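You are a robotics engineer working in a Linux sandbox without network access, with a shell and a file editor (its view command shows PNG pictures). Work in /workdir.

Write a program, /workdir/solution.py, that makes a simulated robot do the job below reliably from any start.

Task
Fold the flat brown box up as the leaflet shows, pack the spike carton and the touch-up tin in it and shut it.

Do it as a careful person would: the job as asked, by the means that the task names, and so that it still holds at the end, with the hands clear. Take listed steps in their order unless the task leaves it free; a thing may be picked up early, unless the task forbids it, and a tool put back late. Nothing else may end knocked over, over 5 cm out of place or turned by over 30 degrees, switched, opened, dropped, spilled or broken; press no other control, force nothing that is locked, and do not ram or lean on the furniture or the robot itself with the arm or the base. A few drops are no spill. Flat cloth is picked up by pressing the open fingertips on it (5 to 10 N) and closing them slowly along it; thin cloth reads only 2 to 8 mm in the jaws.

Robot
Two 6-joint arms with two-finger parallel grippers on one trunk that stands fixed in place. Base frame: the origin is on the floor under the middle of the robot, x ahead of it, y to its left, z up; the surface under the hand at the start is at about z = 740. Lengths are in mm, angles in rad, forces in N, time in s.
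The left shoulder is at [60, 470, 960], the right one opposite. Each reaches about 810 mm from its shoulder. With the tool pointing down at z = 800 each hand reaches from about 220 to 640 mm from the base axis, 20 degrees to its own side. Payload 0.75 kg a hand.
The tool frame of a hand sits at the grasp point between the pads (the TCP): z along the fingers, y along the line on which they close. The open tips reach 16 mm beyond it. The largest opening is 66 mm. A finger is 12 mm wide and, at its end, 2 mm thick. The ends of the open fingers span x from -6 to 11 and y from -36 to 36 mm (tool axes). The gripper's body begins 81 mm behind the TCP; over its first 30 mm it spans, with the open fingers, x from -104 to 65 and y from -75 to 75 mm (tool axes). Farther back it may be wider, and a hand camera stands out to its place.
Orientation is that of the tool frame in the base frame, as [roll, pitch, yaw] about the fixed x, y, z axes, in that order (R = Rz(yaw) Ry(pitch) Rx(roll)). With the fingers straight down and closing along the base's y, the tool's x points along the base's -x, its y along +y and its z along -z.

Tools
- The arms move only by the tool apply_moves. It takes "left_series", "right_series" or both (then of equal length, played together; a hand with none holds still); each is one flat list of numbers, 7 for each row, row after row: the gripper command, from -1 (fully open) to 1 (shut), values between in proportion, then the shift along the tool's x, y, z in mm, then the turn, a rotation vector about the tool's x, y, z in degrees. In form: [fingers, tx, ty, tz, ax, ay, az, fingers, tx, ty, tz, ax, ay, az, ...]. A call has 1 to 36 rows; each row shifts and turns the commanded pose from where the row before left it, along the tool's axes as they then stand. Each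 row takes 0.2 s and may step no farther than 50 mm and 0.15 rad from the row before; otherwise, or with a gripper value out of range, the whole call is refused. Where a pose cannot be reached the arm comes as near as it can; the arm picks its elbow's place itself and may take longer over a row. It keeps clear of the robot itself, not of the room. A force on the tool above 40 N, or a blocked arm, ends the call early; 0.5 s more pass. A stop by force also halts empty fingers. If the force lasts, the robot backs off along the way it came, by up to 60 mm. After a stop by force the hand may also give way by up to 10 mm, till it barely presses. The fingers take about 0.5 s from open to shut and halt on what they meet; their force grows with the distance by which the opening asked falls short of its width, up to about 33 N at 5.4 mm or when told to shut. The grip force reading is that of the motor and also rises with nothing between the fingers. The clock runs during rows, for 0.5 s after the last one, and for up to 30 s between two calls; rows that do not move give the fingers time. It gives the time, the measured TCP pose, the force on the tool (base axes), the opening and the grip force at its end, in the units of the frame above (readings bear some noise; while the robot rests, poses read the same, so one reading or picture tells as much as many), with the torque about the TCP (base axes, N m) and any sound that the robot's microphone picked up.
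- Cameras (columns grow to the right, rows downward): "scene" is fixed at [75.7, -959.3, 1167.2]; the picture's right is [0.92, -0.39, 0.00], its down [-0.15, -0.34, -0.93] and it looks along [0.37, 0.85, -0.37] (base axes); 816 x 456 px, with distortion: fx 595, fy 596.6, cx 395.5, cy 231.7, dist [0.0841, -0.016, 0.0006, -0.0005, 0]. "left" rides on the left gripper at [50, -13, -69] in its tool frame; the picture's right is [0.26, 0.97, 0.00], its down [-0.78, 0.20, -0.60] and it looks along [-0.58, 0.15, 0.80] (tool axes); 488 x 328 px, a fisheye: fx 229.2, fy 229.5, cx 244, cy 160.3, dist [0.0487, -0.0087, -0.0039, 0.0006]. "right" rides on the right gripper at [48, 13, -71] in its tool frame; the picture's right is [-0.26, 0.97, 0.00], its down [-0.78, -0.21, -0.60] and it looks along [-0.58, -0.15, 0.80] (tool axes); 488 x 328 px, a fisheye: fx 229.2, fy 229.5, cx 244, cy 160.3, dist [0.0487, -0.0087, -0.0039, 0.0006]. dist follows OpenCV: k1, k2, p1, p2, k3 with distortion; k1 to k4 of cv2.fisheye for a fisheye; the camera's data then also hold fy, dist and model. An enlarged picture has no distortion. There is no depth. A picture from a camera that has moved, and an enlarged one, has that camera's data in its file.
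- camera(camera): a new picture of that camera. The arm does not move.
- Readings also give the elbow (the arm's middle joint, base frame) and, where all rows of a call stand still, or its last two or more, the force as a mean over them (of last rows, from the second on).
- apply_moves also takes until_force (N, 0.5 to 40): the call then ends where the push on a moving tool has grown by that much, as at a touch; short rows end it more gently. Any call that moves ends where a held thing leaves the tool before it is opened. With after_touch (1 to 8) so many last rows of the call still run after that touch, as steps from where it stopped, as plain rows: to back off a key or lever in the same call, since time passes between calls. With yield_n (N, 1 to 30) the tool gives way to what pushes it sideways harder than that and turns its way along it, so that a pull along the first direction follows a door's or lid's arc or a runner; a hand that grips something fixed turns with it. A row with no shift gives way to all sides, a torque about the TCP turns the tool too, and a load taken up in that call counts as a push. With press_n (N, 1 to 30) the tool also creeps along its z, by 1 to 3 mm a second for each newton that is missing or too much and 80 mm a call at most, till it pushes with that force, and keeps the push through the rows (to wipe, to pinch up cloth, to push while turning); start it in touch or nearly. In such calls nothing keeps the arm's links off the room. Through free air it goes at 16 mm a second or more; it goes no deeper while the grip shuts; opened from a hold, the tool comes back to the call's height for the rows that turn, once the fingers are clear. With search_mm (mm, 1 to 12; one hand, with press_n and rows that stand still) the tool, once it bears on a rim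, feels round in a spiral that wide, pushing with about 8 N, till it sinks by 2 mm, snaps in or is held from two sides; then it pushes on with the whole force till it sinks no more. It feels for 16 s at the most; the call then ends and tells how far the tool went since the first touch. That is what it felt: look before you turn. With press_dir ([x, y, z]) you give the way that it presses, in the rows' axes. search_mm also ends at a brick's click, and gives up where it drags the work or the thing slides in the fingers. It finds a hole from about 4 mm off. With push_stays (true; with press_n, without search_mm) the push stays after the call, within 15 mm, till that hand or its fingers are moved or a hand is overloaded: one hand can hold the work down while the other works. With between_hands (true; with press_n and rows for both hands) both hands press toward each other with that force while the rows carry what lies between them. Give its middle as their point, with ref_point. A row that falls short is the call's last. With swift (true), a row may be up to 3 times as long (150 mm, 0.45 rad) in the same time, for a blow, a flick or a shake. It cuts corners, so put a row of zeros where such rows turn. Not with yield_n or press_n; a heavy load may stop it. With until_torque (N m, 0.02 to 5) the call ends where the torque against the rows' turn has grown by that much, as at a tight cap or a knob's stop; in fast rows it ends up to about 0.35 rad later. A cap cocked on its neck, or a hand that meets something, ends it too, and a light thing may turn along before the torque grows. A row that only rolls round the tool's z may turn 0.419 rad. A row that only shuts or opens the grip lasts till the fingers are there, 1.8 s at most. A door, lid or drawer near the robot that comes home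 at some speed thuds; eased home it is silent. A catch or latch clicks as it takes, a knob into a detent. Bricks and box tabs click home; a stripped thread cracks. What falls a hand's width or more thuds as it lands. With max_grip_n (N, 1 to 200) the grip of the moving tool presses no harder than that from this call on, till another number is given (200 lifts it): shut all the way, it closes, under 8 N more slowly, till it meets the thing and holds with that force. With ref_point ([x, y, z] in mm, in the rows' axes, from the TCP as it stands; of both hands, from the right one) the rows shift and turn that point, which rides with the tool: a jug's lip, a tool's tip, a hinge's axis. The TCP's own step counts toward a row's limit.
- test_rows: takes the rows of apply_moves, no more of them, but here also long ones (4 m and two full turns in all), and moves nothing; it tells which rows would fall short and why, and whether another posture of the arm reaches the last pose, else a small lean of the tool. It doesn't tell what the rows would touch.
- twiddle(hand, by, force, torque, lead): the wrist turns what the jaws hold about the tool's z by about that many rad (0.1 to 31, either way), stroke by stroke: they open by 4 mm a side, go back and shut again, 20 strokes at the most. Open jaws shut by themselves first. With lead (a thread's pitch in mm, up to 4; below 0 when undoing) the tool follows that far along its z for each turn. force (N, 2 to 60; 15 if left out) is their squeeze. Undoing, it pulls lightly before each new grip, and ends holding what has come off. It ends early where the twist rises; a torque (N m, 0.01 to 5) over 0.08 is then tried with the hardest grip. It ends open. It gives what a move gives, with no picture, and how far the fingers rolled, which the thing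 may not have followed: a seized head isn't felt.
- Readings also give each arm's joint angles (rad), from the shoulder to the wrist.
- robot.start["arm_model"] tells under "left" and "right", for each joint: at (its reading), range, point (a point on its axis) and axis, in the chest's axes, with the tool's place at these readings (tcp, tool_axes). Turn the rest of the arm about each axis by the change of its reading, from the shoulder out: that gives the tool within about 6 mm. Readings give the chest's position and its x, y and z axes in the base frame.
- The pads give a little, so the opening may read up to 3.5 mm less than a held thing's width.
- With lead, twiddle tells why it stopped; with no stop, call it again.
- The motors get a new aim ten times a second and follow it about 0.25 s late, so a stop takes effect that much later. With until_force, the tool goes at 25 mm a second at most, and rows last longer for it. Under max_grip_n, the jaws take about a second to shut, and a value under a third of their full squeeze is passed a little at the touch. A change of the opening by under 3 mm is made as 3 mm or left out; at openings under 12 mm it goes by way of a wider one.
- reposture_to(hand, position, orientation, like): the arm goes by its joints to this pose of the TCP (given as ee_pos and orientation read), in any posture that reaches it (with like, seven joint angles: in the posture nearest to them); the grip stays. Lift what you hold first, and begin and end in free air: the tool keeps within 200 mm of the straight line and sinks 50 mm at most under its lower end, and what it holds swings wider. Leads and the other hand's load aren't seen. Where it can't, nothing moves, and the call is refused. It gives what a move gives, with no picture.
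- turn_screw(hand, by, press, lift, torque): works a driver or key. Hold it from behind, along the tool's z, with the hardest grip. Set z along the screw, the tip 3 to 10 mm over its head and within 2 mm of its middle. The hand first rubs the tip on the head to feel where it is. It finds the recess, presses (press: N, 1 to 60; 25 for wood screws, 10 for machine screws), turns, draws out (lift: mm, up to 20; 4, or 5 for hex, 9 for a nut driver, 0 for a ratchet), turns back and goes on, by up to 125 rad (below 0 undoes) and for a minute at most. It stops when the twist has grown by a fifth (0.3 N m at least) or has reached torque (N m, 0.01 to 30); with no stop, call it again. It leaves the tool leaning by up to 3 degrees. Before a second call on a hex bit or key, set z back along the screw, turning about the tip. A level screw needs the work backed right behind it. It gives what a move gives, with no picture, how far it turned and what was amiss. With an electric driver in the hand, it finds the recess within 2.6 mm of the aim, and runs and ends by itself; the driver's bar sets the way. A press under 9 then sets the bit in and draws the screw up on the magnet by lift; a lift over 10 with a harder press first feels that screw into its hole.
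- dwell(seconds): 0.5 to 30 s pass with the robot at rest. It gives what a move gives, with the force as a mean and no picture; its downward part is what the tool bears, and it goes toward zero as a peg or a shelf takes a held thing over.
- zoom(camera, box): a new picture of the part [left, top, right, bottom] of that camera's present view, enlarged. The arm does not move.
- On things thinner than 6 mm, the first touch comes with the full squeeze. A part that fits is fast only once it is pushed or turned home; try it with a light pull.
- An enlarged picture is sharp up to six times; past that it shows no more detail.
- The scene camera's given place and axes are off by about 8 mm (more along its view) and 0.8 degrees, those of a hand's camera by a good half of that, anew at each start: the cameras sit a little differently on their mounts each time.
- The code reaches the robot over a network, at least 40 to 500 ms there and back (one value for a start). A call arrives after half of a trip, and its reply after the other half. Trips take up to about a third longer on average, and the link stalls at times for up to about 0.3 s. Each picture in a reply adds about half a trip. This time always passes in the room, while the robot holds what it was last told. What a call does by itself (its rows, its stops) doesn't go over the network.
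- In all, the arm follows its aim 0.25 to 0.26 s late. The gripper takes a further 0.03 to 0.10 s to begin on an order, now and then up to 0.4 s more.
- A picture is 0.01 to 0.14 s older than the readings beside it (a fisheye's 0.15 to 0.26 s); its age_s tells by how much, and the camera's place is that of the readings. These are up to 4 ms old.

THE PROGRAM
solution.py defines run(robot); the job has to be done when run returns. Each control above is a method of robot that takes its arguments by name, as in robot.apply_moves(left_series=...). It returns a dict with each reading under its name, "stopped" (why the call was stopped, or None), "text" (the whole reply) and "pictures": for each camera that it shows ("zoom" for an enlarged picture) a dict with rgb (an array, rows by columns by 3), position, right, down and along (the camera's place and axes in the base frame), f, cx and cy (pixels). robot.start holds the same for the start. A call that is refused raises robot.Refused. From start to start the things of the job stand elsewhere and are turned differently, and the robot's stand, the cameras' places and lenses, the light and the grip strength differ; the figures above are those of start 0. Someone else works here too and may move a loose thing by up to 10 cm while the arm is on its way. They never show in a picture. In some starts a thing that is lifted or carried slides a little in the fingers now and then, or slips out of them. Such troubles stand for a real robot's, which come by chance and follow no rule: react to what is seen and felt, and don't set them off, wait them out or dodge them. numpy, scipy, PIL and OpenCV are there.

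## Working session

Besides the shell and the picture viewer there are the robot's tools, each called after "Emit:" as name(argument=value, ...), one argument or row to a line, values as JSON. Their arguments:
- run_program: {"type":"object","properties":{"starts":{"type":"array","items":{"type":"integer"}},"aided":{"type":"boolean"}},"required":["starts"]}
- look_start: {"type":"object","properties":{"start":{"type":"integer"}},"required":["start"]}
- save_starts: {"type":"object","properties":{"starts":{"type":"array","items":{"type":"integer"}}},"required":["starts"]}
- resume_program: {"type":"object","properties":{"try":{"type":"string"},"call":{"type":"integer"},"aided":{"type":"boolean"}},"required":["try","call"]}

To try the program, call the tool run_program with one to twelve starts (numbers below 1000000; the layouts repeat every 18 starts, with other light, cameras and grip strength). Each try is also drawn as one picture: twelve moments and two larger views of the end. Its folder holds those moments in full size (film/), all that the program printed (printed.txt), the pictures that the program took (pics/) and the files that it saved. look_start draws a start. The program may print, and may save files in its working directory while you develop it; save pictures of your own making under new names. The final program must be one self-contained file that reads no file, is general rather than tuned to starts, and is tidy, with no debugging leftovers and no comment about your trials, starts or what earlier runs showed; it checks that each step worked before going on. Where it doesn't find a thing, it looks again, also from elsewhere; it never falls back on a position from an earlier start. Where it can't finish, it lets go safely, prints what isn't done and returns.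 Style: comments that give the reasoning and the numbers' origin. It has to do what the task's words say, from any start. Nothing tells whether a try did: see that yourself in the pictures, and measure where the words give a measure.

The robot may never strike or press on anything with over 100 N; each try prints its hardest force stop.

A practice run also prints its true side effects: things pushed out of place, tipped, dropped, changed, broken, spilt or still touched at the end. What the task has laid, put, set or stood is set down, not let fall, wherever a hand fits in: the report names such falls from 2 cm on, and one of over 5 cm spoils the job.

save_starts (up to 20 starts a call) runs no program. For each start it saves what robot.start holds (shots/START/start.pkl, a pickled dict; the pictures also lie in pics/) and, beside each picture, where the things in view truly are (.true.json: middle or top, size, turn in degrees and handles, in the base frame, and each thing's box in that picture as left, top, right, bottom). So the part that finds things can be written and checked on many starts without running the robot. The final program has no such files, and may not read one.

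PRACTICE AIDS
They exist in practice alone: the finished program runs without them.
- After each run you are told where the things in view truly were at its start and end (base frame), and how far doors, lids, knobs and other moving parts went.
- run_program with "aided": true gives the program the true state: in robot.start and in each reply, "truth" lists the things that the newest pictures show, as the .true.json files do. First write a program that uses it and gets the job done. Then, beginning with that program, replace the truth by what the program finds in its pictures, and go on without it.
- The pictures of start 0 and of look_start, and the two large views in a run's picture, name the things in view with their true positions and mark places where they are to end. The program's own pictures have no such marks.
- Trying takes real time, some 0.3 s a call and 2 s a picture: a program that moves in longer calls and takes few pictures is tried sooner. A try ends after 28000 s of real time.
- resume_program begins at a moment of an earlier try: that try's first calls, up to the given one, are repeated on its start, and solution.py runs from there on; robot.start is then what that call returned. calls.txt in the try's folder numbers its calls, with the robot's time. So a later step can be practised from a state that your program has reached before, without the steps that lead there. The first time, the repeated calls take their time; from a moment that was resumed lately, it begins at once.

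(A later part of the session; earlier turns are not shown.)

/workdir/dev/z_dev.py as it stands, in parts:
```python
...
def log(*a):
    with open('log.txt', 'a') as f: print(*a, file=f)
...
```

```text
truly, at the start (base frame, mm): flat brown box middle [497.0, -245.0, 742.0], turned 162.0 degrees; spike carton middle [501.0, 64.0, 750.0], turned -11.0 degrees; flat brown box inside top [496.0, -247.0, 743.0], turned 162.0 degrees; touch-up tin middle [382.0, 119.0, 750.0], turned 70.0 degrees; flat brown box back wall middle [463.0, -348.0, 742.0], turned to -0.1 degrees (shut 90.0, open 0.0); flat brown box right side middle [389.0, -210.0, 742.0], turned to -0.0 degrees (shut 90.0, open 0.0); flat brown box right back ear middle [356.0, -312.0, 742.0], turned to -0.0 degrees (shut 90.0, open 0.0); flat brown box left side middle [604.0, -280.0, 742.0], turned to -0.0 degrees (shut 90.0, open 0.0); flat brown box left back ear middle [571.0, -383.0, 742.0], turned to -0.0 degrees (shut 90.0, open 0.0); flat brown box lid middle [431.0, -446.0, 741.0], turned to 0.1 degrees (shut 90.0, open 0.0); flat brown box front wall middle [531.0, -142.0, 742.0], turned to 0.0 degrees (shut 90.0, open 0.0); flat brown box right lid wing middle [332.0, -417.0, 741.0], turned to -0.0 degrees (shut 90.0, open 0.0); flat brown box right front ear middle [423.0, -107.0, 742.0], turned to -0.0 degrees (shut 90.0, open 0.0); flat brown box wall top middle [540.0, -114.0, 742.0], turned to -0.0 degrees (shut 90.0, open 0.0); flat brown box left lid wing middle [527.0, -481.0, 741.0], turned to -0.0 degrees (shut 90.0, open 0.0); flat brown box left front ear middle [638.0, -178.0, 742.0], turned to -0.0 degrees (shut 90.0, open 0.0)
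truly, at the end (base frame, mm): flat brown box middle [497.0, -245.0, 742.0], turned 162.0 degrees; spike carton middle [588.0, 113.0, 750.0], turned -61.0 degrees; flat brown box inside top [496.0, -247.0, 743.0], turned 162.0 degrees; flat brown box right front ear middle [423.0, -107.0, 742.0], turned to -0.0 degrees (shut 90.0, open 0.0); flat brown box right side middle [389.0, -210.0, 742.0], turned to -0.0 degrees (shut 90.0, open 0.0); flat brown box right back ear middle [356.0, -312.0, 742.0], turned to -0.0 degrees (shut 90.0, open 0.0); flat brown box front wall middle [531.0, -142.0, 742.0], turned to 0.0 degrees (shut 90.0, open 0.0); flat brown box wall top middle [540.0, -114.0, 742.0], turned to -0.0 degrees (shut 90.0, open 0.0); flat brown box inner wall middle [549.0, -86.0, 742.0], turned to 0.0 degrees (shut 90.0, open 0.0); flat brown box back wall middle [463.0, -348.0, 742.0], turned to -0.1 degrees (shut 90.0, open 0.0); flat brown box right lid wing middle [332.0, -417.0, 741.0], turned to -0.0 degrees (shut 90.0, open 0.0); flat brown box left front ear middle [638.0, -178.0, 742.0], turned to -0.0 degrees (shut 90.0, open 0.0); flat brown box left side middle [604.0, -280.0, 742.0], turned to -0.0 degrees (shut 90.0, open 0.0); flat brown box lid middle [431.0, -446.0, 741.0], turned to 0.1 degrees (shut 90.0, open 0.0); flat brown box left back ear middle [571.0, -383.0, 742.0], turned to -0.0 degrees (shut 90.0, open 0.0); flat brown box left lid wing middle [527.0, -481.0, 741.0], turned to -0.0 degrees (shut 90.0, open 0.0)
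truly, parts that move: flat brown box back wall turns from 90 (shut) to 0 (open) degrees: -0.1 at the start, -0.1 to -0.1 on the way, -0.1 at the end; flat brown box right side turns from 90 (shut) to 0 (open) degrees: -0 at the start, -0 to -0 on the way, -0 at the end; flat brown box right back ear turns from 90 (shut) to 0 (open) degrees: -0 at the start, -0 to -0 on the way, -0 at the end; flat brown box left side turns from 90 (shut) to 0 (open) degrees: -0 at the start, -0 to -0 on the way, -0 at the end; flat brown box left back ear turns from 90 (shut) to 0 (open) degrees: -0 at the start, -0 to -0 on the way, -0 at the end; flat brown box lid turns from 90 (shut) to 0 (open) degrees: 0.1 at the start, 0.1 to 0.1 on the way, 0.1 at the end; flat brown box front wall turns from 90 (shut) to 0 (open) degrees: 0 at the start, 0 to 0 on the way, 0 at the end; flat brown box right lid wing turns from 90 (shut) to 0 (open) degrees: -0 at the start, -0 to -0 on the way, -0 at the end

start 15: the program ran to its end; ended at 150 s after 78 calls; force stops 0; side effects: none; picture: runs/080_start15/film.png
truly, at the start (base frame, mm): flat brown box middle [475.0, -125.0, 742.0], turned 137.0 degrees; spike carton middle [363.0, 158.0, 750.0], turned 54.0 degrees; flat brown box inside top [474.0, -126.0, 743.0], turned 137.0 degrees; touch-up tin middle [296.0, -12.0, 750.0], turned -54.0 degrees; flat brown box right front ear middle [465.0, 31.0, 742.0], turned to -0.0 degrees (shut 90.0, open 0.0); flat brown box right back ear middle [319.0, -127.0, 742.0], turned to -0.0 degrees (shut 90.0, open 0.0); flat brown box right lid wing middle [254.0, -213.0, 741.0], turned to -0.0 degrees (shut 90.0, open 0.0); flat brown box back wall middle [401.0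, -204.0, 742.0], turned to -0.1 degrees (shut 90.0, open 0.0); flat brown box right side middle [392.0, -48.0, 742.0], turned to -0.0 degrees (shut 90.0, open 0.0); flat brown box lid middle [331.0, -280.0, 741.0], turned to 0.1 degrees (shut 90.0, open 0.0); flat brown box inner wall middle [589.0, -2.0, 742.0], turned to 0.0 degrees (shut 90.0, open 0.0); flat brown box wall top middle [569.0, -24.0, 742.0], turned to -0.0 degrees (shut 90.0, open 0.0); flat brown box front wall middle [548.0, -46.0, 742.0], turned to 0.0 degrees (shut 90.0, open 0.0); flat brown box left back ear middle [484.0, -281.0, 742.0], turned to -0.0 degrees (shut 90.0, open 0.0); flat brown box lid flap middle [264.0, -352.0, 741.0], turned to -0.0 degrees (shut 90.0, open 0.0); flat brown box left lid wing middle [404.0, -352.0, 741.0], turned to -0.0 degrees (shut 90.0, open 0.0)
truly, at the end (base frame, mm): flat brown box middle [476.0, -133.0, 741.0], turned 136.0 degrees; spike carton middle [578.0, 183.0, 750.0], turned 1.0 degrees; flat brown box inside top [475.0, -134.0, 743.0], turned 136.0 degrees; touch-up tin middle [225.0, 189.0, 750.0], turned -54.0 degrees; flat brown box right side middle [407.0, -67.0, 767.0], turned to 70.9 degrees (shut 90.0, open 0.0); flat brown box front wall middle [551.0, -55.0, 742.0], turned to 0.1 degrees (shut 90.0, open 0.0); flat brown box right front ear middle [482.0, 10.0, 767.0], turned to 0.1 degrees (shut 90.0, open 0.0); flat brown box wall top middle [572.0, -34.0, 742.0], turned to -0.0 degrees (shut 90.0, open 0.0); flat brown box left side middle [557.0, -212.0, 742.0], turned to 0.2 degrees (shut 90.0, open 0.0); flat brown box right back ear middle [333.0, -144.0, 767.0], turned to 0.0 degrees (shut 90.0, open 0.0); flat brown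 box inner wall middle [592.0, -12.0, 742.0], turned to -0.0 degrees (shut 90.0, open 0.0); flat brown box back wall middle [401.0, -211.0, 741.0], turned to 0.0 degrees (shut 90.0, open 0.0); flat brown box left front ear middle [632.0, -134.0, 742.0], turned to 0.2 degrees (shut 90.0, open 0.0); flat brown box left back ear middle [483.0, -289.0, 742.0], turned to 0.5 degrees (shut 90.0, open 0.0); flat brown box lid middle [329.0, -285.0, 741.0], turned to -0.0 degrees (shut 90.0, open 0.0); flat brown box right lid wing middle [253.0, -216.0, 742.0], turned to 0.2 degrees (shut 90.0, open 0.0)
truly, parts that move: flat brown box right front ear turns from 90 (shut) to 0 (open) degrees: -0 at the start, -0 to 0.1 on the way, 0.1 at the end; flat brown box right back ear turns from 90 (shut) to 0 (open) degrees: -0 at the start, -0 to 0.1 on the way, 0 at the end; flat brown box right lid wing turns from 90 (shut) to 0 (open) degrees: -0 at the start, -0 to 0.2 on the way, 0.2 at the end; flat brown box back wall turns from 90 (shut) to 0 (open) degrees: -0.1 at the start, -0.1 to 0.1 on the way, 0 at the end; flat brown box right side turns from 90 (shut) to 0 (open) degrees: -0 at the start, -0 to 121.4 on the way, 70.9 at the end; flat brown box lid turns from 90 (shut) to 0 (open) degrees: 0.1 at the start, -0.1 to 0.1 on the way, -0 at the end; flat brown box inner wall turns from 90 (shut) to 0 (open) degrees: 0 at the start, 0 to 0 on the way, -0 at the end; flat brown box wall top turns from 90 (shut) to 0 (open) degrees: -0 at the start, -0 to -0 on the way, -0 at the end

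start 16: the program ran to its end; ended at 898 s after 408 calls; force stops 0; side effects: none; picture: runs/080_start16/film.png
truly, at the start (base frame, mm): flat brown box middle [546.0, -244.0, 741.0], turned 30.0 degrees; spike carton middle [340.0, 25.0, 753.0], turned -114.0 degrees; flat brown box inside top [545.0, -242.0, 743.0], turned 30.0 degrees; touch-up tin middle [454.0, 131.0, 750.0], turned -137.0 degrees; flat brown box lid flap middle [392.0, 25.0, 741.0], turned to -0.0 degrees (shut 90.0, open 0.0); flat brown box lid middle [441.0, -60.0, 742.0], turned to 0.0 degrees (shut 90.0, open 0.0); flat brown box left lid wing middle [351.0, -108.0, 742.0], turned to 0.0 degrees (shut 90.0, open 0.0); flat brown box right lid wing middle [528.0, -6.0, 742.0], turned to 0.0 degrees (shut 90.0, open 0.0); flat brown box left side middle [448.0, -300.0, 741.0], turned to 0.0 degrees (shut 90.0, open 0.0); flat brown box left back ear middle [395.0, -206.0, 741.0], turned to 0.0 degrees (shut 90.0, open 0.0); flat brown box back wall middle [492.0, -150.0, 741.0], turned to -0.0 degrees (shut 90.0, open 0.0); flat brown box left front ear middle [502.0, -393.0, 742.0], turned to 0.0 degrees (shut 90.0, open 0.0); flat brown box right back ear middle [591.0, -94.0, 741.0], turned to 0.0 degrees (shut 90.0, open 0.0); flat brown box front wall middle [600.0, -338.0, 741.0], turned to -0.0 degrees (shut 90.0, open 0.0); flat brown box wall top middle [615.0, -363.0, 741.0], turned to 0.0 degrees (shut 90.0, open 0.0); blue spike middle [551.0, -555.0, 785.0], turned -90.0 degrees
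truly, at the end (base frame, mm): flat brown box middle [408.0, -20.0, 741.0], turned 0.0 degrees; spike carton middle [597.0, 184.0, 750.0], turned -88.0 degrees; flat brown box inside top [408.0, -18.0, 743.0], turned 0.0 degrees; touch-up tin middle [604.0, 71.0, 750.0], turned -107.0 degrees; flat brown box left lid wing middle [331.0, 159.0, 835.0], turned to 99.5 degrees (shut 90.0, open 0.0); flat brown box lid flap middle [410.0, 226.0, 882.0], turned to 63.9 degrees (shut 90.0, open 0.0); flat brown box lid middle [409.0, 167.0, 817.0], turned to -0.7 degrees (shut 90.0, open 0.0); flat brown box wall top middle [407.0, -98.0, 795.0], turned to 79.1 degrees (shut 90.0, open 0.0); flat brown box left front ear middle [350.0, -98.0, 768.0], turned to 89.6 degrees (shut 90.0, open 0.0); flat brown box left back ear middle [351.0, 62.0, 768.0], turned to 84.6 degrees (shut 90.0, open 0.0); flat brown box right lid wing middle [488.0, 158.0, 835.0], turned to 99.8 degrees (shut 90.0, open 0.0); flat brown box inner wall middle [407.0, -95.0, 770.0], turned to 100.0 degrees (shut 90.0, open 0.0); flat brown box front wall middle [407.0, -102.0, 768.0], turned to 89.6 degrees (shut 90.0, open 0.0); flat brown box back wall middle [409.0, 83.0, 757.0], turned to 35.8 degrees (shut 90.0, open 0.0); flat brown box left side middle [321.0, -19.0, 768.0], turned to 89.0 degrees (shut 90.0, open 0.0); flat brown box right front ear middle [465.0, -99.0, 769.0], turned to 89.6 degrees (shut 90.0, open 0.0)
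truly, parts that move: flat brown box lid flap turns from 90 (shut) to 0 (open) degrees: -0 at the start, -0 to 113.6 on the way, 63.9 at the end; flat brown box lid turns from 90 (shut) to 0 (open) degrees: 0 at the start, -0.7 to 0.9 on the way, -0.7 at the end; flat brown box left lid wing turns from 90 (shut) to 0 (open) degrees: 0 at the start, 0 to 172 on the way, 99.5 at the end; flat brown box right lid wing turns from 90 (shut) to 0 (open) degrees: 0 at the start, 0 to 172 on the way, 99.8 at the end; flat brown box left side turns from 90 (shut) to 0 (open) degrees: 0 at the start, 0 to 160.8 on the way, 89 at the end; flat brown box left back ear turns from 90 (shut) to 0 (open) degrees: 0 at the start, -77.5 to 141.6 on the way, 84.6 at the end; flat brown box back wall turns from 90 (shut) to 0 (open) degrees: -0 at the start, -1.7 to 90.6 on the way, 35.8 at the end; flat brown box left front ear turns from 90 (shut) to 0 (open) degrees: 0 at the start, -77.5 to 137.9 on the way, 89.6 at the end

start 17: the program ran to its end; ended at 170 s after 91 calls; force stops 1, the hardest at 40 N; side effects: spike carton on the floor; picture: runs/080_start17/film.png
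truly, at the start (base frame, mm): flat brown box middle [482.0, -186.0, 742.0], turned 169.0 degrees; spike carton middle [564.0, 74.0, 750.0], turned 19.0 degrees; flat brown box inside top [482.0, -188.0, 743.0], turned 169.0 degrees; touch-up tin middle [375.0, 83.0, 750.0], turned 42.0 degrees; flat brown box right back ear middle [350.0, -270.0, 742.0], turned to -0.0 degrees (shut 90.0, open 0.0); flat brown box right side middle [371.0, -164.0, 742.0], turned to -0.0 degrees (shut 90.0, open 0.0); flat brown box back wall middle [461.0, -292.0, 742.0], turned to -0.1 degrees (shut 90.0, open 0.0); flat brown box right lid wing middle [341.0, -377.0, 741.0], turned to -0.0 degrees (shut 90.0, open 0.0); flat brown box right front ear middle [391.0, -59.0, 742.0], turned to -0.0 degrees (shut 90.0, open 0.0); flat brown box lid middle [442.0, -393.0, 741.0], turned to 0.1 degrees (shut 90.0, open 0.0); flat brown box front wall middle [502.0, -80.0, 742.0], turned to 0.0 degrees (shut 90.0, open 0.0); flat brown box inner wall middle [514.0, -21.0, 742.0], turned to 0.0 degrees (shut 90.0, open 0.0); flat brown box wall top middle [508.0, -50.0, 742.0], turned to -0.0 degrees (shut 90.0, open 0.0); flat brown box left back ear middle [572.0, -313.0, 742.0], turned to -0.0 degrees (shut 90.0, open 0.0); flat brown box left side middle [593.0, -207.0, 742.0], turned to -0.0 degrees (shut 90.0, open 0.0); flat brown box left lid wing middle [542.0, -416.0, 741.0], turned to -0.0 degrees (shut 90.0, open 0.0)
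truly, at the end (base frame, mm): flat brown box middle [482.0, -52.0, 742.0], turned 168.0 degrees; spike carton middle [583.0, 530.0, 10.0], turned -5.0 degrees; flat brown box inside top [482.0, -54.0, 743.0], turned 168.0 degrees; touch-up tin middle [226.0, 145.0, 750.0], turned 42.0 degrees; flat brown box right back ear middle [350.0, -135.0, 742.0], turned to 0.0 degrees (shut 90.0, open 0.0); flat brown box right front ear middle [393.0, 76.0, 742.0], turned to 0.0 degrees (shut 90.0, open 0.0); flat brown box right side middle [371.0, -29.0, 742.0], turned to 0.1 degrees (shut 90.0, open 0.0); flat brown box right lid wing middle [339.0, -242.0, 742.0], turned to 0.2 degrees (shut 90.0, open 0.0); flat brown box back wall middle [461.0, -158.0, 741.0], turned to 0.0 degrees (shut 90.0, open 0.0); flat brown box lid middle [440.0, -259.0, 741.0], turned to -0.0 degrees (shut 90.0, open 0.0); flat brown box inner wall middle [516.0, 112.0, 742.0], turned to -0.0 degrees (shut 90.0, open 0.0); flat brown box wall top middle [510.0, 83.0, 742.0], turned to 0.9 degrees (shut 90.0, open 0.0); flat brown box front wall middle [504.0, 54.0, 742.0], turned to -0.1 degrees (shut 90.0, open 0.0); flat brown box left back ear middle [571.0, -180.0, 742.0], turned to 0.0 degrees (shut 90.0, open 0.0); flat brown box lid flap middle [420.0, -355.0, 742.0], turned to 0.5 degrees (shut 90.0, open 0.0); flat brown box left lid wing middle [540.0, -283.0, 742.0], turned to 0.3 degrees (shut 90.0, open 0.0)
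truly, parts that move: flat brown box right back ear turns from 90 (shut) to 0 (open) degrees: -0 at the start, -0 to -0 on the way, 0 at the end; flat brown box right side turns from 90 (shut) to 0 (open) degrees: -0 at the start, -0 to 0.1 on the way, 0.1 at the end; flat brown box back wall turns from 90 (shut) to 0 (open) degrees: -0.1 at the start, -0.1 to -0 on the way, 0 at the end; flat brown box right lid wing turns from 90 (shut) to 0 (open) degrees: -0 at the start, -0 to 0.2 on the way, 0.2 at the end; flat brown box right front ear turns from 90 (shut) to 0 (open) degrees: -0 at the start, -0 to -0 on the way, 0 at the end; flat brown box lid turns from 90 (shut) to 0 (open) degrees: 0.1 at the start, 0 to 0.1 on the way, -0 at the end; flat brown box front wall turns from 90 (shut) to 0 (open) degrees: 0 at the start, -0.1 to 0 on the way, -0.1 at the end; flat brown box inner wall turns from 90 (shut) to 0 (open) degrees: 0 at the start, 0 to 0 on the way, -0 at the end
```

```bash
cd /workdir; cat > dev/sum.sh <<'EOF'
#!/bin/bash
# sum.sh RUN: one line per start
for d in $(ls -d /workdir/runs/$1_*/ | sort -V); do echo -n "$(basename $d): "; grep -E "====|trouble|^end|Error|Trouble:|^DONE" $d/log.txt | sed -E 's/ +t=[0-9]+ real=[0-9]+$//; s/^[0-9]+ ==== //; s/ \|.*//; s/\(the readings.*//; s/ side//; s/back ear/be/; s/front ear/fe/; s/spike //; s/touch-up //; s/stopped in row [0-9]+ //; s/the force on the tool passed its limit at//' | cut -c1-90 | tr '\n' ';'; echo; done
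EOF
chmod +x dev/sum.sh; dev/sum.sh 080
```

```text
080_start0: near;38 trouble (left hand):  42 N ;near;73 trouble (left hand):  40 N ;<run_path>.Trouble: not done: near;end n=88;
080_start1: near;15 trouble the carton is not in the jaws;near;33 trouble the carton is not where it was;<run_path>.Trouble: not done: near;end n=48;
080_start4: near;far;be-;be+;fe-;fe+;front bent;front wall;back wall;wing-;wing+;flap;lid up;tabs again;350 trouble the box is not where it was;tabs again;368 trouble the box is not where it was;<run_path>.Trouble: not done: tabs again;end n=383;
080_start5: near;41 trouble (left hand):  40 N ;near;far;be+;be-;fe+;fe-;front bent;front wall;back wall;wing+;wing-;flap;lid up;tabs again;carton;tin;lid shut;DONE ;end n=448;
080_start7: near;near;far;116 trouble out of reach;far;164 trouble out of reach;<run_path>.Trouble: not done: far;end n=179;
080_start8: near;39 trouble (left hand):  42 N ;near;far;be-;be+;fe-;fe+;front bent;front wall;back wall;wing-;wing+;flap;lid up;tabs again;419 trouble the box is not where it was;tabs again;437 trouble the box is not where it was;<run_path>.Trouble: not done: tabs again;end n=452;
080_start10: near;15 trouble (left hand):  40 N ;near;59 trouble (left hand):  44 N ;<run_path>.Trouble: not done: near;end n=74;
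080_start11: near;32 trouble the tin is not where it was;near;49 trouble the tin is not where it was;<run_path>.Trouble: not done: near;end n=64;
080_start13: near;32 trouble the tin is not where it was;near;49 trouble the tin is not where it was;<run_path>.Trouble: not done: near;end n=64;
080_start15: near;45 trouble out of reach;near;<run_path>.Trouble: not done: near;end n=78;
080_start16: near;far;be-;be+;fe-;fe+;front bent;front wall;back wall;wing-;wing+;flap;lid up;tabs again;375 trouble the box is not where it was;tabs again;393 trouble the box is not where it was;<run_path>.Trouble: not done: tabs again;end n=408;
080_start17: near;50 trouble (left hand):  40 N ;near;76 trouble the carton is not where it was;<run_path>.Trouble: not done: near;end n=91;
```

```bash
cd /workdir; ls; ls src dev; wc -l src/*.py
```

```text
__pycache__
dev
pics
runs
shots
solution.py
src
start0
dev:
arms.py
arms_old.py
base.py
dry.py
dry2.py
e1.py
e10.py
e11.py
e12.py
e13.py
e14.py
e15.py
e16.py
e17.py
e18.py
e19.py
e2.py
e20.py
e21.py
e22.py
e23.py
e24.py
e25.py
e26.py
e27.py
e28.py
e29.py
e3.py
e30.py
e31.py
e4.py
e5.py
e6.py
e7.py
e8.py
e9.py
geo.py
job.py
job_old.py
last.sh
lg.sh
lib.py
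mk.sh
mont.py
off.py
off2.py
plan.py
rec.py
s1.pkl
s2.pkl
s3.pkl
s4.pkl
s5.pkl
s6.pkl
show.sh
sum.sh
vlib.py
x1.py
x2.py
x3.py
z_dev.py

src:
a_maths.py
b_arm.py
c_motion.py
d_blank.py
e_vision.py
f_plan.py
g_sight.py
h_items.py
i_plan2.py
j_worker.py
k_job.py
l_run.py
  111 src/a_maths.py
   85 src/b_arm.py
  137 src/c_motion.py
  100 src/d_blank.py
  111 src/e_vision.py
  264 src/f_plan.py
  120 src/g_sight.py
   91 src/h_items.py
  119 src/i_plan2.py
  239 src/j_worker.py
  271 src/k_job.py
   37 src/l_run.py
 1685 total
```

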